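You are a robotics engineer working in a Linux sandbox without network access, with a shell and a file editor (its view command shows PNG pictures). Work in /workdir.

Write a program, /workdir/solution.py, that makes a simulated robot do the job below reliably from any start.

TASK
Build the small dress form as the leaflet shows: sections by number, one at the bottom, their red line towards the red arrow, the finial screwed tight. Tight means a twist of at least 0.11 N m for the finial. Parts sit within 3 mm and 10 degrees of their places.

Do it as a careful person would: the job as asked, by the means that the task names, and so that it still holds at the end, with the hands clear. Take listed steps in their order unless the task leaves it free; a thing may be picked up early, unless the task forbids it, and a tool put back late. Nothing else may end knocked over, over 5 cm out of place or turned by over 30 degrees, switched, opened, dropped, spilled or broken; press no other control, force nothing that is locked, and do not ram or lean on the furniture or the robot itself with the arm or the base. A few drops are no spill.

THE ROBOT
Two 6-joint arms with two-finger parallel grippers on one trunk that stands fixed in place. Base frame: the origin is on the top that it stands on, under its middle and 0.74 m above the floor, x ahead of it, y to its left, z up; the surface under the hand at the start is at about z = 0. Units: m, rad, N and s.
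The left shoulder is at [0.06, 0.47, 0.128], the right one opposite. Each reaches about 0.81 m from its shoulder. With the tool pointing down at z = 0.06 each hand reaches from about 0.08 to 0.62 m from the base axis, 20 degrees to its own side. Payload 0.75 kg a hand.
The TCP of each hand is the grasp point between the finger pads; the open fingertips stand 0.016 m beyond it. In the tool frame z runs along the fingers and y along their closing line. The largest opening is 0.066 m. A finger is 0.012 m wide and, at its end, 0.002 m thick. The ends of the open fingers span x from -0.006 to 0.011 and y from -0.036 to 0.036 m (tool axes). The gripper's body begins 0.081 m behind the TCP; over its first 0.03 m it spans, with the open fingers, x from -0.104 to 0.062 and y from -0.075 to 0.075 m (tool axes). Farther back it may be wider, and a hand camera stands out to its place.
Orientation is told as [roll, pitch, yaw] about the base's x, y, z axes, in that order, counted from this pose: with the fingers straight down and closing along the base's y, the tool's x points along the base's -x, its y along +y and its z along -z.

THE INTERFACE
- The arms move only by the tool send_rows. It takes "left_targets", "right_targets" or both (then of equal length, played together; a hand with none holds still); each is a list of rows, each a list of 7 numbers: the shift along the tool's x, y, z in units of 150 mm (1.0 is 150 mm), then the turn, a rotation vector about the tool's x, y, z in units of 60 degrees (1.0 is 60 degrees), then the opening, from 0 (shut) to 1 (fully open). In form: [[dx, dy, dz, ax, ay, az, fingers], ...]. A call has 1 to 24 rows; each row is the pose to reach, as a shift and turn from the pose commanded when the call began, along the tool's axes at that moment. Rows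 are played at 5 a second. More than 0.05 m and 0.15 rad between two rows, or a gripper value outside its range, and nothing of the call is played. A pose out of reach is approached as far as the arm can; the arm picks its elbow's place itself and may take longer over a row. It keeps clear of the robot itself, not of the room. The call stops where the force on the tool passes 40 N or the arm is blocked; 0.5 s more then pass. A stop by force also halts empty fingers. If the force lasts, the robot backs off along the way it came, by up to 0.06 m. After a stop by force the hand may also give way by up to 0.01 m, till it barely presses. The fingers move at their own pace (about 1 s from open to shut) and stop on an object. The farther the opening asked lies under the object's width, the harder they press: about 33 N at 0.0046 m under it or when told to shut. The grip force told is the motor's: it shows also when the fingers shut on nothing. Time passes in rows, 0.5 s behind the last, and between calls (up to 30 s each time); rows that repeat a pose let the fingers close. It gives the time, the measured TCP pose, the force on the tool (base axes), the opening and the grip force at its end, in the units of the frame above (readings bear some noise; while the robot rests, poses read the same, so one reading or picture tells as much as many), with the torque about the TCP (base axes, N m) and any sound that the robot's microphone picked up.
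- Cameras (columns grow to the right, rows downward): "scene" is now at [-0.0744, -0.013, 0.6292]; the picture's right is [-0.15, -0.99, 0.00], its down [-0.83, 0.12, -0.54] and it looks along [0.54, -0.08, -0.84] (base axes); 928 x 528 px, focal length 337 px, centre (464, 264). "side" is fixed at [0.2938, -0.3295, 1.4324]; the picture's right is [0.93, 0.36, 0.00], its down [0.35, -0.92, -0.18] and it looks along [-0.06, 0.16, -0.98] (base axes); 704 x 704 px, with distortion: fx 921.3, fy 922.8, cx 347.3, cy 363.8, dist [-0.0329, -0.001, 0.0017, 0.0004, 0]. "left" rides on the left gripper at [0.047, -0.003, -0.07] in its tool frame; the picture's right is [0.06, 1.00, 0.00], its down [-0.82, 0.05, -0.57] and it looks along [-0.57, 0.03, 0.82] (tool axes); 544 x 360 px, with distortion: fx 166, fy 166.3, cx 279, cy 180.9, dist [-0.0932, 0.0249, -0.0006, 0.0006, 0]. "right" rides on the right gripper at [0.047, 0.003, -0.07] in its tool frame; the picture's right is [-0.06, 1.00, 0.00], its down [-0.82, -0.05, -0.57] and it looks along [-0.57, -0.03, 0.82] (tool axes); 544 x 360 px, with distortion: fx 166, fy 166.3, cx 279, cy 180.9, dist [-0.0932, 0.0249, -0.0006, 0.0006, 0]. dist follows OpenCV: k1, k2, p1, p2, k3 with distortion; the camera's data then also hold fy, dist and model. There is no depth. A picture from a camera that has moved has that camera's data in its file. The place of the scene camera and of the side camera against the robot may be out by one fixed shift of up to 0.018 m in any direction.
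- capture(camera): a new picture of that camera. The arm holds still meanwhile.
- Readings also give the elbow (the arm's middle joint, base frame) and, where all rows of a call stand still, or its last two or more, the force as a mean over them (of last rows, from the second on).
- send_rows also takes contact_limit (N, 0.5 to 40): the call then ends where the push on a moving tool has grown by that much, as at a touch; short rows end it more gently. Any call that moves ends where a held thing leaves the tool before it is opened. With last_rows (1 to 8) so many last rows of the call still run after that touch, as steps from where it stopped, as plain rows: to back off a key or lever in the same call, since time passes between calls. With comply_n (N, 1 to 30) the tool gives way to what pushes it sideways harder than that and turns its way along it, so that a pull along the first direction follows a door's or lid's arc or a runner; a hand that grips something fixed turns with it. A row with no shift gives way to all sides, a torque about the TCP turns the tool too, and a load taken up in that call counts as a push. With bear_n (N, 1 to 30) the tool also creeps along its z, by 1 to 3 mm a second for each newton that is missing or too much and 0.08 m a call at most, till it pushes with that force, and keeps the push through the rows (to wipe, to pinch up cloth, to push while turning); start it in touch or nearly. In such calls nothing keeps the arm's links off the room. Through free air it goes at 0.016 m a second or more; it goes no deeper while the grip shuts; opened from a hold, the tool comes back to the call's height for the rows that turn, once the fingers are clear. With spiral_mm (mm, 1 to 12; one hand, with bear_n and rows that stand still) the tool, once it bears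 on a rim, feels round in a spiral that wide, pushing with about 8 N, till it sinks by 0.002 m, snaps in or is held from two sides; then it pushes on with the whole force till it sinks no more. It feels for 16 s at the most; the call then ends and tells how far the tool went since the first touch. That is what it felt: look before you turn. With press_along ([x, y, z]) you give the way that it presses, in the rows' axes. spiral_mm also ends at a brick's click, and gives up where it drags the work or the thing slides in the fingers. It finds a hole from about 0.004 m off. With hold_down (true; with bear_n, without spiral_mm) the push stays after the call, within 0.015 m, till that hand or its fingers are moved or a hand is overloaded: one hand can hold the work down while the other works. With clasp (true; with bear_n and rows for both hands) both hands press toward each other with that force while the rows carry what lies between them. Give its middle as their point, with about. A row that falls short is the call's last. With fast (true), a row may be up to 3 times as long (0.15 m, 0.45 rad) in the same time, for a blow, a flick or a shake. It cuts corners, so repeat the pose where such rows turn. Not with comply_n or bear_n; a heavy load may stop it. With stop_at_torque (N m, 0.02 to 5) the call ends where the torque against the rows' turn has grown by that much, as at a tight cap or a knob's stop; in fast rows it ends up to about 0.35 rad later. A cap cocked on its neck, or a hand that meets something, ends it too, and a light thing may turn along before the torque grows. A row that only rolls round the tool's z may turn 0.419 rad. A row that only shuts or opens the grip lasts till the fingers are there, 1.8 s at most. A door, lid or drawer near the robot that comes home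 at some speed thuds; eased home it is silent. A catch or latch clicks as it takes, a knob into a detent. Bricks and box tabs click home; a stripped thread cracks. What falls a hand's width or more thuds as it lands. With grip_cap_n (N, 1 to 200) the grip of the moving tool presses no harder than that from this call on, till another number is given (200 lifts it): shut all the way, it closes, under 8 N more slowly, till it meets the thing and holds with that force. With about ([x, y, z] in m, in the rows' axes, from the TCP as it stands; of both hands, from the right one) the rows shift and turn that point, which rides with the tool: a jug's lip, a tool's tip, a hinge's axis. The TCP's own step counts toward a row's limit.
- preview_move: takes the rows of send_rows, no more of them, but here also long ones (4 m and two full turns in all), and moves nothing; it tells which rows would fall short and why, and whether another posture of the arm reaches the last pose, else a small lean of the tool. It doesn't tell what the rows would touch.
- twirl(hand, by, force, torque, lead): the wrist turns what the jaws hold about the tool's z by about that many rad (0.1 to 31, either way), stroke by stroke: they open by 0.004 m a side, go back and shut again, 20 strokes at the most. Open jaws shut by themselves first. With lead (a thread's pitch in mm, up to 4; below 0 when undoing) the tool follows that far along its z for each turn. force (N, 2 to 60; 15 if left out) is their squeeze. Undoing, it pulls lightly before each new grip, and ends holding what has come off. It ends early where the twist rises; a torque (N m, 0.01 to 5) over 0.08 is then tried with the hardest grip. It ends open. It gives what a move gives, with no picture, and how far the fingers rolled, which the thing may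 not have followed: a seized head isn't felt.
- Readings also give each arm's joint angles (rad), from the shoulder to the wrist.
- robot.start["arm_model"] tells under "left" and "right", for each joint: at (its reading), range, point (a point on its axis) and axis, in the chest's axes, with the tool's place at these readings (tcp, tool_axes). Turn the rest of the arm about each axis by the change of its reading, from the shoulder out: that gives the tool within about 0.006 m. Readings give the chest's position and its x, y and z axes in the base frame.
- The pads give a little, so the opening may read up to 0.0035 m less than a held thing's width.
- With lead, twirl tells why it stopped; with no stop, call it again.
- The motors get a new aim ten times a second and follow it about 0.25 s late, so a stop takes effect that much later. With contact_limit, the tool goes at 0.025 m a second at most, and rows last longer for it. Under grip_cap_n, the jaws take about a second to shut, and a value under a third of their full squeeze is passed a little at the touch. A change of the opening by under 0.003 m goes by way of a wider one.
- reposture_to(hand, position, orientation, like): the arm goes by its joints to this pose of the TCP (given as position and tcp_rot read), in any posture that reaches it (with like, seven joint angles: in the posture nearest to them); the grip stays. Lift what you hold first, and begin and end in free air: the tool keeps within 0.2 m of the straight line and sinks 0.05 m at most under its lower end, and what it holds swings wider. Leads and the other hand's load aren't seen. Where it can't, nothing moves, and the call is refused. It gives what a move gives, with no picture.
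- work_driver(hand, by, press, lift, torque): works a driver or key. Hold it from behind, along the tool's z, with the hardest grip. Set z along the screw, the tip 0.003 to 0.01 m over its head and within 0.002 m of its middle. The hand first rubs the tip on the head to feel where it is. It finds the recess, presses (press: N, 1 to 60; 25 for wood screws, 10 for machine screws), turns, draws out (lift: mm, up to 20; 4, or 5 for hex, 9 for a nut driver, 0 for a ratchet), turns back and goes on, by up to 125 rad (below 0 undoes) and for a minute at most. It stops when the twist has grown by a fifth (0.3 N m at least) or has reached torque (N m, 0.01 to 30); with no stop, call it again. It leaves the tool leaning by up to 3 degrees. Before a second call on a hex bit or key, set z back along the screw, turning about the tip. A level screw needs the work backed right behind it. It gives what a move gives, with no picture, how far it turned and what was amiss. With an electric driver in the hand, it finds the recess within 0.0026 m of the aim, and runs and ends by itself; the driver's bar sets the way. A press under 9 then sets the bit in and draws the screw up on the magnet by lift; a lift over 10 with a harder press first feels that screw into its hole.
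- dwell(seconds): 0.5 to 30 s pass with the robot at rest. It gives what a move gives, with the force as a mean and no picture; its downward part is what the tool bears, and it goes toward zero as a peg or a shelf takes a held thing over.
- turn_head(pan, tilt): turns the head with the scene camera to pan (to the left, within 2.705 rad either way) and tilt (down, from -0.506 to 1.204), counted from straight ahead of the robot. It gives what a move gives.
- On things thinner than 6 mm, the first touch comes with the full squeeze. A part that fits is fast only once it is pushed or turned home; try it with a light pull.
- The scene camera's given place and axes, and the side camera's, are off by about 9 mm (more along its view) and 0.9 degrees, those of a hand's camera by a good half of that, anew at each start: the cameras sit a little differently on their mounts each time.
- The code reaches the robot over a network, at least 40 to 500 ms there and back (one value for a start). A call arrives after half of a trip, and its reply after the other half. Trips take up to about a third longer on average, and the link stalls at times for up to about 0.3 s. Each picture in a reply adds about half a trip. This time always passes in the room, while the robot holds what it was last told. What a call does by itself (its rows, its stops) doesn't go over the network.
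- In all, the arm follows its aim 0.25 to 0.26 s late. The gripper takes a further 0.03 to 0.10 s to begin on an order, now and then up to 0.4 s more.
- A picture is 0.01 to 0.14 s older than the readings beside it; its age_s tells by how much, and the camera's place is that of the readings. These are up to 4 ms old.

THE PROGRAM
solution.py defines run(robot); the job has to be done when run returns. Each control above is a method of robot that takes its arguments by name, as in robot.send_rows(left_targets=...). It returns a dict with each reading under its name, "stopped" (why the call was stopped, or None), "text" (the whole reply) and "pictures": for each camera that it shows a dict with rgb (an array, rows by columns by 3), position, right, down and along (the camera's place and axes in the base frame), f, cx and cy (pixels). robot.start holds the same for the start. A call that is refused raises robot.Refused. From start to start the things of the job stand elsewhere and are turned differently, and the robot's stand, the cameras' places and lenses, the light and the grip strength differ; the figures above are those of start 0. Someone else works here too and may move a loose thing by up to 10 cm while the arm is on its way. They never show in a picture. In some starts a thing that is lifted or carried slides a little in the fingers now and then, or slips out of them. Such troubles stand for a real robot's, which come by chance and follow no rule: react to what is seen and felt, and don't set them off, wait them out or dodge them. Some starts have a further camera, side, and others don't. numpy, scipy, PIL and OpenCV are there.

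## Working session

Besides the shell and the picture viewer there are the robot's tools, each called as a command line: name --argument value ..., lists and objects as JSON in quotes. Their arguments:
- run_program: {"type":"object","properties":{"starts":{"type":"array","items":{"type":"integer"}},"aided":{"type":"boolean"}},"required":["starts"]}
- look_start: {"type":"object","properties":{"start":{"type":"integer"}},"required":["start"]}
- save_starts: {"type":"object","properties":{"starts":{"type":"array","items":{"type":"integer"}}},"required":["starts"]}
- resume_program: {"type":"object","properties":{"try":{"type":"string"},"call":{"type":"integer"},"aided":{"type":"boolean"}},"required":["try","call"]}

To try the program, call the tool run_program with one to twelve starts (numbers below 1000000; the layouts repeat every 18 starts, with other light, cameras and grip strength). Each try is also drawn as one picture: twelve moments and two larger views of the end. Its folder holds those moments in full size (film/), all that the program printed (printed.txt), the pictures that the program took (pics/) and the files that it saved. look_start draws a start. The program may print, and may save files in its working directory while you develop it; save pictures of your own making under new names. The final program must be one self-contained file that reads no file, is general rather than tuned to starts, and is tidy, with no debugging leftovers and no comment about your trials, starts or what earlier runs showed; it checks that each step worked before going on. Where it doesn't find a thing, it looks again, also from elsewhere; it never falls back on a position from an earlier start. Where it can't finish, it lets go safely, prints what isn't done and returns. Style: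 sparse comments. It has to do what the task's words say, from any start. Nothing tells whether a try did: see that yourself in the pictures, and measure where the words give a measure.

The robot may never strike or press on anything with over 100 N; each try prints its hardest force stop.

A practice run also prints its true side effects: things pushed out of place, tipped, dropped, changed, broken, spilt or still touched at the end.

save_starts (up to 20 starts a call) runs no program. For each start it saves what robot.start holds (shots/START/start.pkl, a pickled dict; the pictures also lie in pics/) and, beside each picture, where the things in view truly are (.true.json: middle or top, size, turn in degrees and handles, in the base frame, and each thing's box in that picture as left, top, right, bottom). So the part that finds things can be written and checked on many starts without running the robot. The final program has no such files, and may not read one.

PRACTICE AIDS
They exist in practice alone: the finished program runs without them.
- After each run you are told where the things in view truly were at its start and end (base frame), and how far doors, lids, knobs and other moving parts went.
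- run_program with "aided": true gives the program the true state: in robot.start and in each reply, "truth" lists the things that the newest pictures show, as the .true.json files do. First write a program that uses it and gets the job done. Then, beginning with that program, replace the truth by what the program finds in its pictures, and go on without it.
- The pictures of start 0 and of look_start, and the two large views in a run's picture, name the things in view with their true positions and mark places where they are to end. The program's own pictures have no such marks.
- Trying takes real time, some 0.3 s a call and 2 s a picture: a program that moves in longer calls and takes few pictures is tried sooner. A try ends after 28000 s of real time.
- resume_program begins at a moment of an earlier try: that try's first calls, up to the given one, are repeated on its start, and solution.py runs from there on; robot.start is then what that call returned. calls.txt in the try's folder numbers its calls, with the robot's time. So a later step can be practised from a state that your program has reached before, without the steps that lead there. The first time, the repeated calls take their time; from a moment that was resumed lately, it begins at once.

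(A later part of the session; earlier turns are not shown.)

```bash
cd /workdir && cat src/see.py
```

```text
def sample(image, pixels):
    pixels = np.asarray(pixels, np.float32)
    values = cv2.remap(image, pixels.reshape(-1, pixels.shape[-2], 2), None, cv2.INTER_CUBIC)
    return np.maximum(values, 0).reshape(pixels.shape[:-1] + image.shape[2:])


def contrast(a, b):
    """From 0 to 1, how much two colours differ."""
    change = np.log((a + 40) / (b + 40))
    size = norm(2.5 * change - 1.5 * change.mean(-1, keepdims=True))
    return size / (size + 0.3)


def likeness(view, colours):
    """How much the colours are like the wood, the cloth and the brown of the parts, allowing for over-exposure."""
    r, g, b = np.moveaxis(np.log(colours + 8), -1, 0)
    clipped = ramp(colours / view.gains, 238, 250)
    r = r + clipped[..., 0] * np.maximum(g + 0.6 * (g - b) - r, 0)
    red, warm = colours[..., 0], r - b
    return np.array([ramp(warm + 0.3 * clipped[..., 1], 0.42, 0.56) * ramp(red, 60, 100) * ramp(r - g, 0.5, 0.36),
                     ramp(warm, 0.37, 0.3) * ramp(r - g, -0.1, -0.03) * ramp(warm + red / 1200, 0.1, 0.18),
                     np.maximum(ramp(warm, 0.2, 0.45) * ramp(red, 110, 80), ramp(warm - 1.55 * (g - b), 0.04, 0.08))])


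def evidence(view, pose, outline, reach, count):
    """How much an edge of the right kind shows at shifts of up to reach metres across each point of an outline."""
    points, tangents, kinds = outline(pose.inv(view.pose.p))
    pixels = view.project(pose(points))
    across = unit(view.project(pose(points + 1e-4 * tangents)) - pixels)[:, ::-1] * [1, -1]
    zoom = view.focal[0] / np.median(norm(pose(points) - view.pose.p))
    shifts = np.linspace(-reach, reach, count) * zoom
    deep = max(1.7, 0.0025 * zoom)
    far_in, near_in, on, near_out, far_out = [sample(view.rgb, pixels[:, None] + across[:, None] * (shifts + k)[:, None])
                                              for k in (-deep, -0.9, 0, 0.9, deep)]
    table = contrast(near_in, near_out)
    for kind in set(kinds):
        mine = kinds == kind
        inside, outside = far_in[mine], far_out[mine]
        if kind <= BROWN:
            table[mine] *= (0.25 + 0.75 * likeness(view, inside)[kind]) * (1 - 0.6 * likeness(view, outside)[kind])
        elif kind == HOLE:
            table[mine] *= near_in[mine, :, 0] < near_out[mine, :, 0]
        elif kind == INK:
            darker = np.log((np.sqrt(inside * outside)[..., 0] + 20) / (on[mine, :, 0] + 20))
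            table[mine] = darker / (np.abs(darker) + 0.25)
    return table * (np.minimum(far_in, far_out).sum(-1) > 0), points, across / (shifts[1] - shifts[0])


def fit_edges(sights, pose, spread, scopes=(1.0, 0.4)):
    """Moves a model till its edges lie on those of the pictures; gives how well it fits, and the pose.

    A sight is a view and the function that gives the model's outline.
    """
    random = np.random.default_rng(0)
    first, spread = pose, np.array(spread, float)
    for scope in scopes:
        tables, slopes = [], []
        for view, outline in sights:
            table, points, across = evidence(view, pose, outline, scope * (0.004 + 2.5 * max(*spread[:3], 0.002)), 101)
            shifted = np.array([view.project((pose + step / 100)(points)) for step in np.diag(spread)])
            slopes.append(100 * dot(shifted - view.project(pose(points)), across))
            tables.append(table)
        table, slope = np.vstack(tables), np.hstack(slopes)
        table[:, [0, -1]] = 0
        moved = (pose - first) / np.maximum(spread, 1e-3)
        middle, cover = np.zeros(6), np.eye(6) * scope ** 2
        for _ in range(16):
            steps = random.multivariate_normal(middle, cover, 400)
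            fits = table[np.arange(len(table)), np.clip(steps @ slope + 50.5, 0, 100).astype(int)].mean(1)
            fits -= 0.002 * norm(steps + moved) ** 2
            best = steps[np.argsort(-fits)[:24]]
            middle, cover = best.mean(0), 0.2 * cover + 0.8 * (best - middle).T @ (best - middle) / len(best)
        pose = pose + middle * spread
    return fits.max(), pose


def rough_fit(sights, pose, reach):
    return np.mean([evidence(view, pose, outline, reach, 5)[0].max(1).mean() for view, outline in sights])


def fit_held(sights, pose, spread, pad, step):
    """As fit_edges, for a thing between the finger pads, where it may have slid, or swung about the closing line."""
    slides = np.linspace(-0.012, 0.012, 5)
    poses = [pad @ Pose([x, 0, z], rot(Y * swing * DEG)) @ pad.inv @ pose
             for swing in range(-60, 61, step) for x in slides for z in slides]
    poses.sort(key=lambda other: -rough_fit(sights, other, 0.003))
    kept = fit_edges(sights, pose, spread)
    slipped = max((fit_edges(sights, other, spread) for other in poses[:4]), key=lambda fit: fit[0])
    return slipped if slipped[0] > kept[0] + 0.02 else kept


def peaks(view, level, strength):
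    """The places on a level where a function of the picture, seen from above in steps of 2 mm, is strongest."""
    places = np.stack(np.meshgrid(np.arange(-0.4, 0.4, 0.002), np.arange(-0.7, 0.7, 0.002), [level]), -1)[:, :, 0]
    value = strength(sample(view.rgb, view.project(places)))
    found = (value == ndimage.maximum_filter(value, 21)) & (value > 0.3)
    found &= norm(places - view.pose.p) < 3 * view.pose.p[2] + 0.1
    middles = []
    for row, column in np.argwhere(found)[np.argsort(-value[found])]:
        near = np.s_[max(row - 16, 0):row + 17, max(column - 16, 0):column + 17]
        labels = ndimage.label(value[near] > 0.7 * value[row, column])[0]
        middles.append(places[near][labels == labels[min(row, 16), min(column, 16)]].mean(0))
    return middles


def find_fixture(view, outline, turn, poses):
    """The best of some rough upright poses of an outline, fitted, or None."""
    poses = sorted(poses, key=lambda pose: -rough_fit([(view, outline)], pose, 0.003))
    fits = [fit_edges([(view, outline)], pose, [0.004, 0.004, 0, 0, 0, turn]) for pose in poses[:4]]
    quality, pose = max(fits, key=lambda fit: fit[0], default=(0, None))
    LOG['q'] = [f[0] for f in fits]  #D
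    return pose if quality > 0.33 else None


def find_foot(view):
    def arrow(colours):
        red, green = colours[..., 0], colours[..., 1]
        return blur(ramp(red / (green + 8), 1.45, 1.85) * (red > 120), 2) * blur(green < 135, 8)
    return find_fixture(view, foot_edges, 0.1, [upright(spot, yaw * DEG) @ Pose([0, 0.035, 0.022])
                                                for spot in peaks(view, MAT + FOOT - 0.022, arrow)[:4]
                                                for yaw in range(0, 360, 10)])


def find_holder(view):
    def block(colours):
        wood = likeness(view, colours)[WOOD]
        return 2 * (blur(wood, 4) - blur(wood, 12))
    return find_fixture(view, holder_edges, 0, [upright(spot + [x, y, -HOLDER / 2])
                                                for spot in peaks(view, MAT + HOLDER / 2, block) if floor(spot)
                                                for x in np.linspace(-0.012, 0.012, 5) for y in (-0.005, 0, 0.005)])


def find_leaflet(view, brightness):
    """The ends of the leaflet's lower edge, or None."""
    white = (blur(view.raw, 1) > np.minimum(brightness / view.gains, 248)).all(2).astype(np.uint8)
    labels, count = ndimage.label(cv2.morphologyEx(white, cv2.MORPH_CLOSE, np.ones((9, 9), np.uint8)))
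    sizes = np.bincount(labels.ravel(), white.ravel())
    if sizes.max() < 3000:
        return None
    places = view.on_level(np.argwhere(labels == sizes.argmax())[:, ::-1], 0)
    outward = max(rot(np.outer(np.arange(-15, 16) * DEG, Z))[:, :, 0],
                  key=lambda way: np.sum(places @ way < (places @ way).min() + 0.01))
    edge = places[places @ outward < (places @ outward).min() + 0.015]
    ends = edge[[edge[:, 1].argmin(), edge[:, 1].argmax()]] - 0.01 * outward
    return list(ends) if 0.4 < norm(ends[1] - ends[0]) < 0.47 else None


def spots(view, part):
    """Places, on a level through the part, where a picture may show a part of its sort."""
    def holed(colours):
        red = colours[..., 0] + 10
        dark = 1 - blur(red, 1.6) / cv2.morphologyEx(red, cv2.MORPH_CLOSE, np.ones((11, 11)))
        return 2.5 * dark * blur(likeness(view, colours)[WOOD if part.digit else CLOTH] * (red > 110), 4)

    def lump(colours):
        like = likeness(view, colours)[part.side] * ramp(colours[..., 0] / (colours[..., 1] + 8), 2.1, 1.7)
        return np.maximum(2 * (blur(like, 4) - blur(like, 12)), 2 * holed(colours) * (part.side == CLOTH))
    return peaks(view, 0.031, holed) if part.digit else peaks(view, 0.02, lump)


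def rests(part, axes, eye, spot):
    """The ways in which a part seen at a spot may rest: on the board, on the table, or across the edge."""
    points = part.mesh.reshape(-1, 3) @ axes.T
    depth = -points[:, 2].min()
    axis = np.argmax(np.abs(spot[:2]) - BOARD)
    out = np.eye(3)[axis] * np.sign(spot[axis])
    extent = (points[points[:, 2] < 0.002 - depth] @ out).max()
    slope = MAT / max(extent + max(spot @ out - BOARD[axis], 0.004), 0.015)
    for height, tilt, least, most in ((MAT, 0, -1, 0.005), (0, 0, extent - 0.005, 1),
                                      (slope * extent, np.arctan(slope), -0.005, extent + 0.003)):
        rest = Pose(Z * (height + depth), rot(np.cross(Z, out) * tilt) @ axes)
        rest += eye + (spot - eye) * (rest(part.mark) - eye)[2] / (spot - eye)[2] - rest(part.mark)
        if least < rest.p @ out - BOARD[axis] < most:
            yield rest


def refit(views, part, pose, doubt):
    """The fit of a resting part near a pose; odd ways of resting count a little less."""
    askew = abs(wrap(pose.tilt, np.pi / 2)) > 3 * DEG
    spread = [doubt, doubt] + ([0.0015, 0.07, 0.07] if askew else [0.0004, 0.008, 0.008]) + [doubt * 40]
    quality, pose = fit_edges([(view, part.outline) for view in views], pose, spread)
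    return quality - 0.015 * askew - 0.015 * (pose.tilt > 0.8), pose


def match(views, part, spot, least=0.3):
    """The best fit of a part at a spot of the first view, as (quality, pose)."""
    if part.digit:
        turns = rot(np.outer(np.arange(0, 360, 15) * DEG, Z))
    else:
        turns = [np.eye(3), *rot(np.outer(np.arange(0, 180 if part.bore else 360, 30) * DEG, Z)) @ rot(Y * np.pi / 2)]
    rough = [(rough_fit([(view, part.outline) for view in views], rest, 0.002), rest)
             for axes in turns for rest in rests(part, axes, views[0].pose.p, spot)]
    poses = [pose for quality, pose in sorted(rough, key=lambda fit: -fit[0]) if quality > least * 0.7]
    chosen = [pose for pose in poses if pose.tilt < 0.8][:3] + [pose for pose in poses if pose.tilt > 0.8][:5]
    return max((refit(views, part, pose, 0.004) for pose in chosen), key=lambda fit: fit[0], default=(0, None))


def find_parts(view, parts, taken):
    """Those of the parts that a picture shows beside some known obstacles, as {part: (quality, pose)}."""
    places, fits, found = {}, [], {}
    for part in parts:
        sort = bool(part.digit), part.side
        if sort not in places:
            places[sort] = [spot for spot in spots(view, part)
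                            if distance(np.linspace(spot - 0.004 * Z, view.pose.p, 80)[:40], taken).min() > -0.003][:24]
        fits += [(*match([view], part, spot), part) for spot in places[sort]
                 if sum(norm(spot - mirage) < 0.03 for mirage in part.mirages) < 2]
    LOG['fits'] = [(q, p.p, p.R, part.name) for q, p, part in fits if p]  #D
    for quality, pose, part in sorted(fits, key=lambda fit: -fit[0] - 0.1 * bool(fit[2].digit)):
        if quality > 0.3 and part not in found and all(
                norm(pose.p - other.p) > 0.45 * (part.width + rival.width) for rival, (_, other) in found.items()):
            found[part] = quality, pose
    return found


def find_strays(view, taken):
    """Obstacles for whatever covers the mat besides the known ones."""
    places = np.array(list(itertools.product(np.linspace(-0.13, 0.13, 19), np.linspace(-0.42, 0.42, 59), [MAT])))
    places = places[sample(blur(1 - view.green, 2), view.project(places)) > 0.9]
    sight = np.linspace(places, view.pose.p, 160)[:80]
    return [post(place, place, 0.01, 0.035) for place in places[distance(sight, taken).min(0) > 0.005]]
```

```bash
cd /workdir && sed -n 1,92p src/arm.py; cat src/plan.py src/bench.py
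```

```text
OPEN = 0.066
PAD = Pose([0.0035, 0, 0.008])
DEAD_BAND = np.array([2, 9, 6, 3, 3, 3]) / 1000


class Arm:
    """One arm: its kinematics, its calibration against the board, and its moves."""

    def __init__(self, robot, name, base):
        self.robot, self.name, self.base = robot, name, base
        self.side = 1 if name == 'left' else -1
        model = robot.start['arm_model'][name]
        shoulder, elbow, wrist, tcp = np.array([model['point'][k] for k in (1, 3, 5)] + [model['tcp']])
        self.shoulder = base(shoulder + robot.start['chest position'])
        self.lengths = norm(elbow - shoulder), norm(wrist - elbow), norm(tcp - wrist)
        self.limits = np.array(model['range'])[[0, 1, 3, 4, 5, 6]]
        outward = unit((wrist - shoulder) * [1, 1, 0])
        self.crook = np.arctan2((elbow - shoulder) @ outward, (elbow - shoulder)[2]) - model['at'][1]
        self.home = tool([*self.shoulder[:2] + [0.24, 0.03 * self.side], 0.22], -self.side * 45 * DEG)
        self.take(robot.start)
        self.aim, self.lead = self.read, np.zeros(6)
        self.opening = 1.0
        self.load = self.in_hand = self.first_gap = None
        self.mount = self.read.inv @ base @ View(robot.start['pictures'][name]).told
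        self.evidence = np.eye(self.sensitivity(self.read, self.read.p).shape[1])
        self.moments = np.zeros(len(self.evidence))
        self.errors = np.zeros(len(self.evidence))
        self.local = self.read.p, np.zeros(6)
        self.gains = None

    def take(self, reply):
        get = lambda key: np.array(reply[f'{self.name}_{key}'], float)
        self.read = self.base @ Pose(get('position'), Rotation.from_euler('xyz', get('tcp_rot')).as_matrix() @ DOWN)
        self.force, self.torque, self.gap = get('force'), get('torque'), float(get('finger_gap'))
        self.reply = reply

    def chain(self, q):
        """Elbow, wrist, TCP, the forearm's axes and the tool's axes, for one or many joint sets."""
        q = np.asarray(q)
        upper = Rotation.from_euler('ZY', np.stack([q[..., 0], q[..., 1] + self.crook], -1))
        fore = Rotation.from_euler('ZY', np.stack([q[..., 0], q[..., 1] + q[..., 2]], -1))
        hand = fore * Rotation.from_euler('ZYZ', q[..., 3:])
        elbow = self.shoulder + upper.apply(Z * self.lengths[0])
        wrist = elbow + fore.apply(Z * self.lengths[1])
        return elbow, wrist, wrist + hand.apply(Z * self.lengths[2]), fore.as_matrix(), hand.as_matrix()

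    def joints(self, pose):
        a, b, c = self.lengths
        way = pose.p - c * pose.R[:, 2] - self.shoulder
        bend = np.arccos(np.clip((way @ way - a * a - b * b) / (2 * a * b), -1, 1))
        rise = np.arctan2(norm(way[:2]), way[2]) - np.arctan2(b * np.sin(bend), a + b * np.cos(bend))
        heading = np.arctan2(way[1], way[0])
        m = (rot(Z * heading) @ rot(Y * (rise + bend))).T @ pose.R
        return np.array([heading, rise - self.crook, bend + self.crook, np.arctan2(m[1, 2], m[0, 2]),
                         np.arccos(np.clip(m[2, 2], -1, 1)), np.arctan2(m[2, 1], -m[2, 0])])

    def slack(self, read):
        """How far the joints stay from their ends and from straight, in radians."""
        q = self.joints(read)
        return min((q - self.limits[:, 0]).min(), (self.limits[:, 1] - q).min(), q[2] - self.crook - 0.25, q[4] - 0.2)

    def axes(self, q):
        elbow, wrist, _, fore, hand = self.chain(q)
        bend = fore @ rot(Z * q[3])[:, 1]
        return (np.array([self.shoulder, self.shoulder, elbow, wrist, wrist, wrist]),
                np.array([Z, fore[:, 1], fore[:, 1], fore[:, 2], bend, hand[:, 2]]))

    def sensitivity(self, read, point):
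        """How the camera's mount, the base, joint offsets and sag each shift and turn a point of the hand."""
        at, axes = self.axes(self.joints(read))
        jacobian = np.c_[np.cross(axes, point - at), axes].T
        masses = (at[2], 0.9, 2), (at[3], 0.6, 3), ((at[3] + read.p) / 2, 0.7, 5)
        load = sum(dot(np.cross(c - at, -9.8 * m * Z), axes) * (np.arange(6) < n) for c, m, n in masses)
        return np.c_[np.kron(np.diag([0.004, 0.007]), read.R), np.eye(6)[:, :3] * [0.02, 0.02, 0.0005],
                     0.035 * jacobian, 0.004 * (jacobian * load)[:, 1:5]]

    def true_for(self, read):
        place, rest = self.local
        near = np.exp(-(norm(read.p - place) / 0.15) ** 2)
        return read + (self.sensitivity(read, read.p)[:, 6:] @ self.errors[6:] + near * rest)

    def reading_for(self, pose):
        read = pose
        for _ in range(2):
            read = read + (pose - self.true_for(read))
        return read

    @property
    def pose(self):
        return self.true_for(self.read)

    @property
def block(*spans):
    return np.array(list(itertools.product(*[np.linspace(a, b, int((b - a) / 18) + 2) for a, b in spans]))) / 1000


HAND = np.vstack([block((-20, 20), (-75, 75), (-110, -81)), block((35, 62), (-14, 14), (-100, -73)),
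                  block((-105, -88), (-21, 21), (-130, -96)), block((-80, -30), (-21, 21), (-140, -105)),
                  block((-35, 35), (-40, 40), (-190, -120))])
FINGER = np.array([(x, y, z) for z in range(16, -80, -12) for y in (0, 7 - z / 4)
                   for x in (-5 + z / 6, 13 - z / 3.5)]) / 1000


def post(a, b, radius, top):
    """An obstacle: all that lies within a radius of a level segment and below a top."""
    return [*a[:2], *b[:2], radius, top]


def distance(points, posts):
    """From each point to the nearest obstacle."""
    least = np.full(points.shape[:-1], 1.0)
    for ax, ay, bx, by, radius, top in posts:
        x, y, u, v = points[..., 0] - ax, points[..., 1] - ay, bx - ax, by - ay
        share = np.clip((x * u + y * v) / (u * u + v * v + 1e-9), 0, 1)
        least = np.minimum(least, np.maximum(np.hypot(x - share * u, y - share * v) - radius, points[..., 2] - top))
    return least


def footprint(part, pose):
    points = pose(part.cloud)
    middle = points.mean(0)
    axes = np.linalg.svd((points - middle)[:, :2], full_matrices=False)[2]
    long, short = np.abs((points - middle)[:, :2] @ axes.T).max(0)
    half = axes[0] * max(long - short, 0)
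    return post(middle[:2] - half, middle[:2] + half, short + 0.002, points[:, 2].max())


def slope(right, left):
    """The leaflet as obstacles, from the ends of its lower edge."""
    along = unit(np.subtract(left, right))
    back = np.cross(along, Z)
    return [post(right + 0.02 * along + back * depth, left - 0.02 * along + back * depth, 0.03, top)
            for depth, top in zip(np.linspace(0.03, 0.16, 6), np.minimum(np.arange(1, 7) * 0.054, 0.27))]


def pedestal(arm):
    """The room round an arm's own base that the robot keeps its hand out of."""
    return [post(arm.shoulder, arm.shoulder, 0.115, 0.085), post(arm.shoulder, arm.shoulder, 0.065, 0.175)]


def floor(points):
    return np.where((np.abs(points[..., :2]) < BOARD).all(-1), MAT, 0.0)


def hand_points(gap):
    finger = FINGER + Y * gap / 2
    return np.vstack([HAND, finger, finger * [1, -1, 1]])


def off_floor(pose):
    """A hand pose, raised as far as needed for the open fingertips to clear the board and the table."""
    tips = pose(block((-2, 8.5), (-35, 35), (16, 16)))
    return pose + Z * max((floor(tips) - tips[:, 2]).max() + 0.0005, 0)


def clearance(arm, q, posts, gap=OPEN, carried=None, ground=0.01):
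    """The room around the arm for each joint set; the table counts as farther off by ground."""
    elbow, wrist, tcp, _, axes = arm.chain(np.atleast_2d(q))
    cloud = hand_points(gap) if carried is None else np.vstack([hand_points(gap), carried])
    points = np.einsum('kij,nj->kni', axes, cloud) + tcp[:, None]
    links = np.concatenate([np.linspace(elbow, wrist, 10, axis=1), (elbow + arm.shoulder)[:, None] / 2], 1)
    return np.min([distance(points, posts).min(1), (points[..., 2] - floor(points)).min(1) + ground,
                   distance(links, posts).min(1) - 0.04,
                   distance(points, pedestal(arm)).min(1) + 0.015], axis=0)


def passable(arm, poses, posts, gap=OPEN):
    """The least room along a row of nearby poses; below zero where the joints cannot follow it."""
    for read in map(arm.reading_for, poses):
        if arm.slack(read) < 0.03 or distance(read(hand_points(gap)), pedestal(arm)).min() < 0:
            return -1.0
    q = np.array([arm.joints(pose) for pose in poses])
    return clearance(arm, q, posts, gap).min() if np.abs(np.diff(q, axis=0)).max(initial=0) < 1.5 else -1.0


def route(arm, goal, posts):
    """Joint sets that lead to a true pose with room to spare."""
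    start, end = arm.joints(arm.pose), arm.joints(goal)
    carried = arm.load and arm.in_hand(arm.load.cloud)
    room = lambda q: clearance(arm, q, posts, arm.gap, carried, 0.0)
    first, last = room([start, end])
    pace = np.array([0.4, 0.4, 0.35, 0.15, 0.2, 0.1])

    def lifted(pose, rise, pull):
        return arm.joints(pose + (Z * rise + (arm.shoulder - pose.p) * [pull, pull, 0]))

    def shortfall(stops):
        q = np.vstack([np.linspace(a, b, int(norm((b - a) * pace) / 0.015) + 2) for a, b in zip(stops, stops[1:])])
        gone = np.r_[0, np.cumsum(norm(np.diff(q, axis=0) * pace))]
        wanted = np.minimum(np.minimum(first + 0.1 * gone, last + 0.1 * (gone[-1] - gone)) - 0.003, 0.025)
        return (wanted - room(q)).max()

    random = np.random.default_rng(0)
    routes = [[start, end]]
    for _ in range(150):
        a, b = [lifted(pose, random.uniform(0, 0.2), random.uniform(-0.1, 0.5)) for pose in (arm.pose, goal)]
        between = a + (b - a) * random.uniform(0, 1, 6)
        stops = [[a], [b], [a, b], [between], [a, between, b]][random.integers(5)]
        if all((q > arm.limits[:, 0] + 0.15).all() and (q < arm.limits[:, 1] - 0.15).all()
               and q[2] > arm.crook + 0.35 and q[4] > 0.3 for q in stops):
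            routes.append([start, *stops, end])
    best = 0.015, None
    for stops in sorted(routes, key=lambda stops: norm(np.diff(stops, axis=0) * pace).sum()):
        best = min(best, (shortfall(stops), stops), key=lambda b: b[0])
        if best[0] <= 0:
            break
    if best[0] > 0: note('route shortfall', best[0], first, last)  #D
    if best[1] is None:
        raise Trouble(f'there is no free way for the {arm.name} arm')
    shifts = np.linspace(arm.joints(arm.read) - start, arm.joints(arm.reading_for(goal)) - end, len(best[1]))
    return best[1] + shifts
def raised(pose, rise):
    return pose + Z * rise


def apart(a, b):
    """How far two poses differ, a radian counting as 6 cm."""
    return norm((a - b) * np.repeat([1, 0.06], 3))


def alike(part, pose, before):
    """The pose of a part; a round one is turned about its axis to lie as near as it can to an earlier pose."""
    normal = np.cross(before.R[:, 2], pose.R[:, 2])
    swing = rot(unit(normal) * np.arctan2(norm(normal), before.R[:, 2] @ pose.R[:, 2]))
    return pose if part.digit else Pose(pose.p, swing @ before.R)


class Bench:
    """What stands where, and how the arms get about in it."""

    def __init__(self, robot):
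        self.robot = robot
        self.parts = kit()
        self.pole, self.finial = self.parts[0], self.parts[-1]
        self.arms, self.built, self.strays = [], [], []
        self.leaflet = slope([BOARD[0] + 0.03, -0.35, 0], [BOARD[0] + 0.03, 0.35, 0])
        self.base = self.head = self.pan = self.socket = self.holder = None

    def seat(self, part):
        """Where a part belongs."""
        below = self.parts[1:self.parts.index(part)]
        return raised(self.socket, part.height / 2 + (-SOCKET if part is self.pole else sum(p.height for p in below)))

    def posts(self, without=()):
        found = [post(self.base.p - 0.1 * X, self.base.p - 0.04 * X, 0.05, 0.5), *self.leaflet]
        if self.socket:
            mouth = self.socket.p
            found += [post(mouth, mouth, 0.068, mouth[2] - 0.02), post(mouth, mouth, 0.022, mouth[2])]
        if self.holder:
            found.append(post(self.holder.p, self.holder.p, 0.022, MAT + HOLDER))
        found += [footprint(part, part.pose) for part in self.parts if part.pose and part not in without]
        return found + self.strays

    def route(self, arm, pose):
        others = [post(other.shoulder, other.pose.p, 0.08, 0.7) for other in self.arms if other is not arm]
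        return route(arm, pose, self.posts() + others)

    def go(self, arm, pose, **options):
        arm.sweep(self.route(arm, pose), **options)

    def park(self, but=None):
        for arm in self.arms:
            if arm is not but and not arm.parked:
                self.go(arm, arm.home, rest=0)

    def scene(self, pan=0.0):
        turned, self.pan = pan != self.pan, pan
        if turned:
            self.robot.turn_head(pan=pan, tilt=1.1)
        view = View(self.robot.capture(camera='scene')['pictures']['scene'])
        self.base = self.base or find_board(view)
        if self.base:
            view.pose = (self.head or self.base) @ view.told
            fit = fit_board(view) if turned or not self.head else fit_grid(view)
            if fit:
                view.pose, self.head = fit[0], fit[0] @ view.told.inv
        keep_view('scene', view)  #D
        return view

    def find_fixtures(self):
        for pan in 0.0, 0.7, -0.7:
            view = self.scene(pan)
            if self.head:
                self.socket, self.holder = find_foot(view) or self.socket, find_holder(view) or self.holder
            if self.holder:
                self.pole.pose, self.pole.views = raised(self.holder, POLE / 2), [view]
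            if self.socket and self.holder:
                return view

    def begin(self):
        if not self.arms:
            self.find_fixtures()
            if not self.head:
                raise Trouble('the board is not to be seen')
            self.arms = [Arm(self.robot, name, self.base) for name in ('left', 'right')]
            for arm in self.arms:
                arm.look(self.robot.start['pictures'][arm.name], search=6 * DEG)
        self.park()
        view = self.find_fixtures()
        if not view:
            raise Trouble('the foot or the pole is not to be seen')
        edge = find_leaflet(view, 185) or find_leaflet(view, 170) or find_leaflet(view, 155)
        if edge:
            self.leaflet = slope(*edge)
        note('socket', fp(self.socket), 'holder', fp(self.holder), 'leaflet', edge and [fmt(e) for e in edge])  #D
        self.survey(view)
        for arm in self.arms[::-1]:
            self.park(but=arm)
            self.calibrate(arm)

    def calibrate(self, arm):
        for x, y, z, heading, lean in ((-0.03, 0.32, 0.13, -70, 0), (-0.05, 0.3, 0.13, 90, 0), (-0.03, 0.3, 0.13, 180, 0),
                                       (-0.07, 0.2, 0.12, 90, 45), (-0.07, 0.03, 0.12, 90, 45), (-0.06, 0.03, 0.28, 90, 48)):
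            pose = tool([x, y * arm.side, z], -arm.side * heading * DEG, lean * DEG)
            if passable(arm, [pose], self.posts()) > 0.02:
                self.go(arm, pose)
                arm.look(search=6 * DEG)

    def watch_foot(self, view):
        """Follows the foot, and what is built on it, if it has shifted."""
        sights = [(view, lambda eye: foot_edges(eye, bare=False))]
        quality, pose = fit_edges(sights, self.socket, [0.003, 0.003, 0, 0, 0, 0.05])
        if quality < 0.5:
            quality, pose = fit_edges(sights, find_foot(view) or pose, [0.003, 0.003, 0, 0, 0, 0.05])
        if quality > 0.5 and apart(pose, self.socket) > 0.0015:
            note('FOOT MOVED %.2f' % quality, fmt(pose - self.socket), fp(pose), ft('foot'))  #D
            for part in self.built:
                part.pose = pose @ self.socket.inv @ part.pose
            self.socket = pose

    def survey(self, view):
        """Finds the loose parts that are not, or no longer, where they were thought to be."""
        fixed = self.built + [arm.load for arm in self.arms]
        if self.pole not in fixed and not self.pole.pose:
            self.find_pole(view)
        loose = [part for part in self.parts[1:] if part not in fixed]
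        overall = view.pose.p[2] > 0.45
        unsure = [part for part in loose if not part.pose or overall and refit([view], part, part.pose, 0.002)[0] < 0.42]
        strays, self.strays = self.strays, []
        loads = [footprint(arm.load, arm.held) for arm in self.arms if arm.load]
        for part, (quality, pose) in find_parts(view, unsure, self.posts(unsure) + loads).items():
            note('survey', part.name, '%.2f' % quality, fe(part, pose))  #D
            if quality > (0.45 if part.digit else 0.5):
                part.found_at(pose)
                part.views = [view]
                strays = [stray for stray in strays if norm(stray[:2] - pose.p[:2]) > part.reach + 0.03]
        self.strays = find_strays(view, self.posts()) if overall and all(arm.parked for arm in self.arms) else strays
        if self.strays: note('strays', len(self.strays), fmt(self.strays[0][:2]), [p.name for p in loose if not p.pose])  #D

    def find_pole(self, view):
        quality, pose = fit_edges([(view, pole_edges(0.06, POLE))], self.holder, [0.002, 0.002, 0, 0.02, 0.02, 0])
        note('pole in holder? %.2f' % quality, ft('pole'))  #D
        if quality > 0.4:
            self.pole.pose, self.pole.views = raised(self.holder, POLE / 2), [view]

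    def lookouts(self):
        """Views from ever more places."""
        self.park()
        for pan in 0.0, 0.7, -0.7:
            yield self.scene(pan)
        for arm in self.arms:
            for x, y in (0.06, 0.5), (0.08, 0.32), (0.06, 0.14), (-0.15, 0.14), (-0.08, 0.34):
                pose = tool([x, y * arm.side, 0.16], -arm.side * 90 * DEG, -10 * DEG)
                if passable(arm, [pose], self.posts()) > 0.02:
                    self.go(arm, pose)
                    yield arm.look()
            yield self.scene()
            self.park()

    def search(self, part):
        for view in self.lookouts():
            self.survey(view)
            if part.pose:
                return
        part.mirages = []
        raise Trouble(f'the {part.name} is not to be found')

    def inspect(self, arm, part):
        """Has a close look at a part; its pose is None if it is not there."""
        view, before = arm.look(), part.pose
        LOG['views'][-1]['what'] = ('inspect', part.name)  #D
        part.views = part.views[:1] + part.views[1:][-1:] + [view]
        if part is self.pole:
            _, self.holder = fit_edges([(v, holder_edges) for v in part.views], self.holder, [0.002, 0.002, 0, 0, 0, 0])
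            part.pose = raised(self.holder, POLE / 2)
            return
        if not view.fitted:
            arm.steer_by(view, part)
        joint, pose = match(part.views, part, before(part.mark))
        quality, close = refit([view], part, pose or before, 0.002)
        note('inspect', part.name, '%.2f %.2f' % (joint, quality), fe(part, pose), 'own', fe(part, close))  #D
        if pose and quality > 0.35 and norm(close.p - pose.p) < 0.004:
            part.found_at(pose)
            part.pose = alike(part, part.pose, before)
        else:
            part.pose = None
            part.mirages.append(before.p)

    def view_form(self):
        """Views of the form from a hand's camera and from the scene camera."""
        views = []
        arm = min(self.arms, key=lambda arm: norm(arm.pose.p - self.socket.p))
        pose = tool(self.socket.p + [0, 0.08 * arm.side, 0.24], -arm.side * 90 * DEG, 36 * DEG)
        if passable(arm, [pose], self.posts()) > 0.01:
            self.go(arm, pose)
            views.append(arm.look())
        self.park()
        views.append(self.scene())
        self.watch_foot(views[-1])
        return views

    def seated(self, part):
        """Looks whether a part is in its place, the finial anywhere on its thread, and keeps the books on it."""
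        play = THREAD / 2 * (part is self.finial)
        views, seat = self.view_form(), raised(self.seat(part), play)
        LOG['views'][-1]['what'] = LOG['views'][-2]['what'] = ('placed', part.name)  #D
        if part is self.pole:
            quality, pose = fit_edges([(view, pole_edges(0.04, POLE)) for view in views], raised(self.socket, -SOCKET),
                                      [0, 0, 0, 0.02, 0.02, 0])
            pose = pose @ Pose(Z * POLE / 2)
        else:
            quality, pose = fit_edges([(view, part.outline) for view in views], seat, [0.002, 0.002, 0.003, 0, 0, 0.1])
        pose = alike(part, pose, seat)
        miss = pose - seat
        note('PLACED', part.name, '%.2f' % quality, fmt(miss), 'true', fe(part, seat, -1), 'pole', ft('pole'))  #D
        there = quality > 0.3 and abs(miss[2]) < 0.005 + play and abs(miss[5]) < 12 * DEG
        self.built = self.parts[:self.parts.index(part) + there]
        part.pose, self.pole.views = pose if there else None, views
        self.survey(views[-1])
        return there
```

```bash
cd /workdir && sed -n 1,250p src/job.py
```

```text
LEANS = 42, 48, 56
TIGHT = 0.11
FEELS = (0, 0), (0, 0), (1, 0), (-1, 0), (0, 1), (0, -1)


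def grasp(part, turn, lean):
    """A hand pose in the part's frame, from angles in degrees."""
    return tool(part.hold, turn * DEG, lean * DEG) @ PAD.inv


class Job(Bench):
    """The steps of the leaflet."""

    def __init__(self, robot):
        super().__init__(robot)
        self.slack_thread, self.idle_twists, self.blocked = THREAD, [], []

    def room_to_fit(self, arm, part, hand):
        """The least room for a hand on the way down to a part's seat."""
        seat = self.seat(part)
        rise = 0.04 if part is self.pole else self.socket.p[2] - SOCKET + POLE + 0.05 - seat.p[2]
        return passable(arm, [raised(seat @ hand, r) for r in np.linspace(0, rise, 6)], self.posts([part, *self.parts[1:]]))

    def fitting_grasp(self, arm, part):
        """The turn and lean with which an arm can bring a part to its seat, or None."""
        turn = 180 * (self.socket.inv(arm.shoulder)[0] > 0)
        for lean in [54] if part in (self.pole, self.finial) else LEANS:
            if self.room_to_fit(arm, part, grasp(part, turn, lean)) > 0.012:
                return turn, lean

    def can_pick(self, arm, part, hand, room=0.003):
        return (all(apart(hand, other) > 0.02 for other in self.blocked) and
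                passable(arm, [hand, raised(hand, 0.025), raised(hand, 0.05)], self.posts([part]), part.gap) > room)

    def free_spots(self, arm, part, axes):
        """Poses in which the part would rest on the board, turned about the vertical from some axes."""
        posts, height = self.posts([part]), MAT - (part.cloud @ axes[2]).min()
        spots = [Pose([x, y * arm.side, height], rot(Z * turn * DEG) @ axes) for x in np.arange(-0.09, 0.1, 0.03)
                 for y in np.arange(-0.06, 0.37, 0.03) for turn in range(-180, 180, 20)]
        best = Pose(self.socket.p + Y * arm.side * 0.15, axes)
        spots.sort(key=lambda spot: norm((spot - best) * [1, 1, 0, 0, 0, 0.12]))
        return (spot for spot in spots if distance(spot(part.cloud), posts).min() > 0.015)

    def grasps(self, arm, part, pose, leans):
        """The grasps with which an arm can lift a part from a pose, as (turn, hand pose in the part's frame)."""
        sideways = np.arctan2(pose.R[2, 1], pose.R[2, 0]) / DEG
        turns = ((0, 180) if part.digit else (-90, 0, 90, 180) if part is self.pole else
                 (sideways, sideways + 180) if pose.tilt > 10 * DEG else range(0, 360, 15))
        for lean in leans:
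            hands = [(turn, grasp(part, turn, lean)) for turn in turns]
            if part is not self.pole:
                hands.sort(key=lambda h: norm(arm.joints(pose @ h[1])[[3, 5]]))
            for turn, hand in hands:
                if self.can_pick(arm, part, pose @ hand):
                    yield turn, hand

    def plans(self, part):
        """Ways to get on with a part, as (action, arm, hand pose in the part's frame, where to take it or None)."""
        arms = sorted(self.arms, key=lambda arm: norm(arm.shoulder - part.pose.p))
        for arm in arms:
            fitting = self.fitting_grasp(arm, part)
            if not fitting:
                continue
            if part.pose.tilt < 4 * DEG:
                for turn, hand in self.grasps(arm, part, part.pose, sorted({fitting[1], LEANS[-1]})):
                    if turn == fitting[0] or not part.digit:
                        yield self.pick, arm, hand, None
            spots = (spot for spot in self.free_spots(arm, part, self.socket.R)
                     if part is not self.pole and self.can_pick(arm, part, spot @ grasp(part, *fitting), 0.01))
            spots = list(itertools.islice(spots, 12))
            for turn, hand in self.grasps(arm, part, part.pose, (0, 15, -15, 30, -34, 45, -45, 56)):
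                swivel = upright(0 * Z, 0 if part.digit else (fitting[0] - turn) * DEG)
                spot = next((spot for spot in spots if self.can_pick(arm, part, spot @ swivel @ hand)), None)
                if spot:
                    yield self.pick, arm, hand, spot @ swivel
        leans = (90, -90, 70, -70, 110, -110) if part.pose.tilt > 0.8 else (0, 15, -15, 30, -34, 45)
        for arm in arms:
            for turn, hand in self.grasps(arm, part, part.pose, leans):
                spot = self.resting_spot(arm, part, hand)
                if spot:
                    yield self.pick, arm, hand, spot
        if part.digit:
            yield from self.drags(arms[0], part)

    def drags(self, arm, part):
        """Plans to draw a section that no hand can grip into the open, with a fingertip in its hole."""
        posts, points = self.posts([part]), part.pose(part.cloud)
        least = min(distance(points, posts).min(), 0.004) - 0.001
        for length, angle in itertools.product((0.04, 0.07, 0.1), range(0, 360, 30)):
            step = length * rot(Z * angle * DEG)[0]
            if (distance(np.linspace(points, points + step, 6), posts).min() < least
                    or part.pose.p[2] < part.height / 2 + 0.003 and floor(points + step).any()
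                    or not all(any(self.grasps(arm, part, part.pose + step * share, (0, 30))) for share in (0.5, 1))):
                continue
            hands = [tool(part.pose(part.mark) - 0.006 * Z, heading * DEG, lean * DEG) @ Pose([corner, 0, 0.016]).inv
                     for lean, corner in ((30, 0.0085), (-30, -0.002)) for heading in range(0, 360, 30)]
            for hand in sorted(hands, key=lambda hand: -hand.R[:, 2] @ step):
                if passable(arm, [raised(hand, 0.05), hand, hand + step, raised(hand + step, 0.05)], posts) > 0:
                    yield self.drag, arm, part.pose.inv @ hand, part.pose + step

    def resting_spot(self, arm, part, hand):
        """Where a hand can lay a part down: upright if the hand holds it from above, else tipped or on its side."""
        axes = upright(0 * Z, -arm.side * 90 * DEG - np.arctan2(-hand.R[0, 1], hand.R[1, 1])).R
        excess = np.pi - hand.tilt - LEANS[-1] * DEG
        hinge = unit(np.cross(Z, axes @ hand.R[:, 2]))
        if part is self.pole or excess > 12 * DEG and not part.digit:
            axes = rot(hinge * np.pi / 2) @ axes
            axes = rot(Z * (arm.side * np.pi / 2 - np.arctan2(axes[1, 2], axes[0, 2]))) @ axes
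        elif excess > 0:
            axes = rot(hinge * excess) @ axes
        spots = (spot for spot in self.free_spots(arm, part, axes) if self.can_pick(arm, part, off_floor(spot @ hand)))
        return max(itertools.islice(spots, 60), default=None,
                   key=lambda spot: min(distance(spot(part.cloud), self.posts([part])).min(), 0.035))

    def fetch(self, part):
        """Takes a part up as it must be held at the pole, setting it down to grip it anew where needed."""
        for _ in range(8):
            if not part.pose:
                self.search(part)
            before = part.pose
            for action, arm, hand, spot in itertools.islice(self.plans(part), 60):
                self.park(but=arm)
                target = before @ hand
                with contextlib.suppress(Trouble):
                    route = self.route(arm, target + self.approach(part, target) * -0.05)
                    if arm.reaches(route, [target, target + 0.005 * unit(arm.shoulder - target.p), target]):
                        break
                note('rejected', arm.name, 'lean %.0f' % (180 - hand.tilt / DEG))  #D
            else:
                if not self.strays + self.blocked:
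                    raise Lost(f'no hand can get at the {part.name}')
                self.strays, self.blocked = [], []
                continue
            note('plan', part.name, fp(part.pose), arm.name, 'lean %.0f' % (180 - hand.tilt / DEG), action.__name__, fp(spot))  #D
            arm.sweep(route)
            self.inspect(arm, part)
            if part.pose and apart(part.pose, before) < 0.012 and self.can_pick(arm, part, part.pose @ hand, -0.002):
                action(arm, part, hand, spot)
                if arm.load:
                    return arm
        raise Trouble(f'the {part.name} could not be gripped')

    def approach(self, part, target):
        """The way that a hand comes at a part: level at the standing pole, else from above."""
        return unit(target.R[:, 2] * [1, 1, 0]) if part is self.pole and part.pose.tilt < 0.5 else -Z

    def pick(self, arm, part, hand, spot):
        target = off_floor(part.pose @ hand)
        way = self.approach(part, target)
        arm.opening = part.gap / OPEN
        self.blocked.append(target)
        for short, within in (0.028, 0.002 if part.digit else 0.004), (0, 0.002):
            stop = target + way * -short
            arm.line(stop, speed=0.04 + short, free=False)
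            if norm(arm.torque) > 1.2 or (stop.p - arm.pose.p) @ way > 0.007 + short:
                state(arm, 'blocked', fmt(stop - arm.pose))  #D
                raise Trouble(f'the fingers do not get round the {part.name}')
            arm.settle(stop, within, way=way)
        self.blocked.pop()
        arm.grip(0, grip_cap_n=part.squeeze)
        miss = (part.pose(hand.p) - arm.pose.p) @ target.R
        arm.load, arm.in_hand, arm.first_gap, part.pose = part, hand.inv + miss * [1, 0, 1], arm.gap, None
        note('gripped %.1f' % (arm.gap * 1e3), fmt(miss), fe(part, arm.held))  #D
        if not arm.holding:
            raise Trouble(f'the grip on the {part.name} failed')
        arm.line(raised(arm.pose, 0.05), speed=0.06, rest=0)
        fault(self, 'lifted', arm, part)  #D
        if spot:
            self.set_down(arm, spot)

    def drag(self, arm, part, hand, spot):
        target, step = part.pose @ hand, (spot.p - part.pose.p) * [1, 1, 0]
        arm.grip(0.001)
        arm.line(raised(target, 0.015), speed=0.06)
        arm.settle(raised(target, 0.015), 0.002)
        part.pose = None
        arm.line(target, target + step, speed=0.025, free=False)
        note('dragged', ft(TN[part.name]), arm.force)  #D
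        arm.line(raised(target + step, 0.06))
        arm.grip(OPEN)

    def let_go(self, arm, pose, gap=OPEN):
        arm.grip(gap)
        part, arm.load = arm.load, None
        part.pose, part.last_seen, part.views = pose, pose or part.last_seen, []

    def set_down(self, arm, spot):
        self.survey(self.scene())
        if distance(spot(arm.load.cloud), self.posts()).min() < 0.005:
            raise Trouble(f'the place for the {arm.load.name} is taken')
        target = off_floor(spot @ arm.in_hand.inv)
        self.go(arm, raised(target, 0.035), rest=1)
        arm.line(raised(target, -0.003), speed=0.04, free=False)
        note('set down', fmt(arm.held - spot), fe(arm.load, arm.held))  #D
        if (arm.pose - target)[2] > 0.008:
            self.strays.append(footprint(arm.load, spot))
            raise Trouble(f'the {arm.load.name} does not come down on the board')
        self.let_go(arm, spot, arm.load.gap)
        arm.line(raised(target, 0.05), rest=0)
        arm.opening = 1.0

    def face(self, arm, part):
        """Counts the turn of a held part that has no front from the side on which the arm stands."""
        turn = np.arctan2(-arm.in_hand.R[1, 0], arm.in_hand.R[1, 1])
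        arm.in_hand = arm.in_hand @ upright(0 * Z, turn - self.fitting_grasp(arm, part)[0] * DEG)

    def measure_hold(self, arm):
        """Measures how a part sits in the fingers; gives the scene camera's view."""
        part, own, scene = arm.load, arm.look(), self.scene()
        LOG['views'][-1]['what'] = LOG['views'][-2]['what'] = ('above', part.name); LOG['views'][-1]['held'] = arm.held.p, arm.held.R  #D
        if part is self.pole:
            end, ends = Pose(-Z * POLE / 2), [(own, pole_edges(0, 0.045)), (scene, pole_edges(0.003, 0.045))]
            quality, seen = fit_held([*ends, (scene, pole_edges(0.08, POLE))], arm.held @ end,
                                     [0.002, 0.004, 0.004, 0.02, 0.02, 0], arm.pose @ PAD, 2)
            seen = seen @ end.inv
        else:
            quality, seen = fit_held([(own, part.outline), (scene, part.outline)], arm.held,
                                     [0.001, 0.003, 0.003, 0.06, 0.02, 0.03], arm.pose @ PAD, 10)
            seen = alike(part, seen, arm.held)
        note('in hand %.2f' % quality, fmt(seen - arm.held), 'err', fe(part, seen), 'gap %.1f' % (arm.gap * 1e3))  #D
        if not arm.holding or quality < 0.22:
            raise Trouble(f'the {part.name} is not to be seen in the fingers')
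        arm.in_hand = arm.pose.inv @ seen
        return scene

    def check_hold(self, arm):
        """As measure_hold, and makes sure that the part can still be fitted as it is held."""
        part, scene = arm.load, self.measure_hold(arm)
        self.watch_foot(scene)
        slid = norm((arm.in_hand.inv @ PAD).p - part.hold) > 0.008 or arm.held.tilt > 8 * DEG
        slid |= abs(arm.gap - arm.first_gap) > 0.0018
        if slid and part is not self.pole or self.room_to_fit(arm, part, arm.in_hand.inv) < 0.002:
            raise Trouble(f'the {part.name} has slipped in the fingers')
        return scene

    def plant(self, arm):
        end = lambda: arm.in_hand @ Pose(-Z * POLE / 2)
        depth = lambda: (self.socket - arm.pose @ end())[2]
        self.go(arm, raised(self.socket, 0.04) @ end().inv, rest=0)
        for x, y in FEELS:
            arm.line(raised(self.socket, 0.025) @ end().inv)
            self.check_hold(arm)
            if arm.held.tilt > 4 * DEG:
                continue
            mouth = self.socket + np.array([x, y, 0]) * 0.0012
            arm.line(raised(mouth, 0.015) @ end().inv, raised(mouth, 0.005) @ end().inv, speed=0.03)
            arm.settle(raised(mouth, 0.004), 0.0008, end())
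            arm.line(raised(mouth, -0.01) @ end().inv, speed=0.015, free=False)
            state(arm, 'probe', fmt(arm.pose @ end() - self.socket))  #D
            if depth() > 0.004:
```

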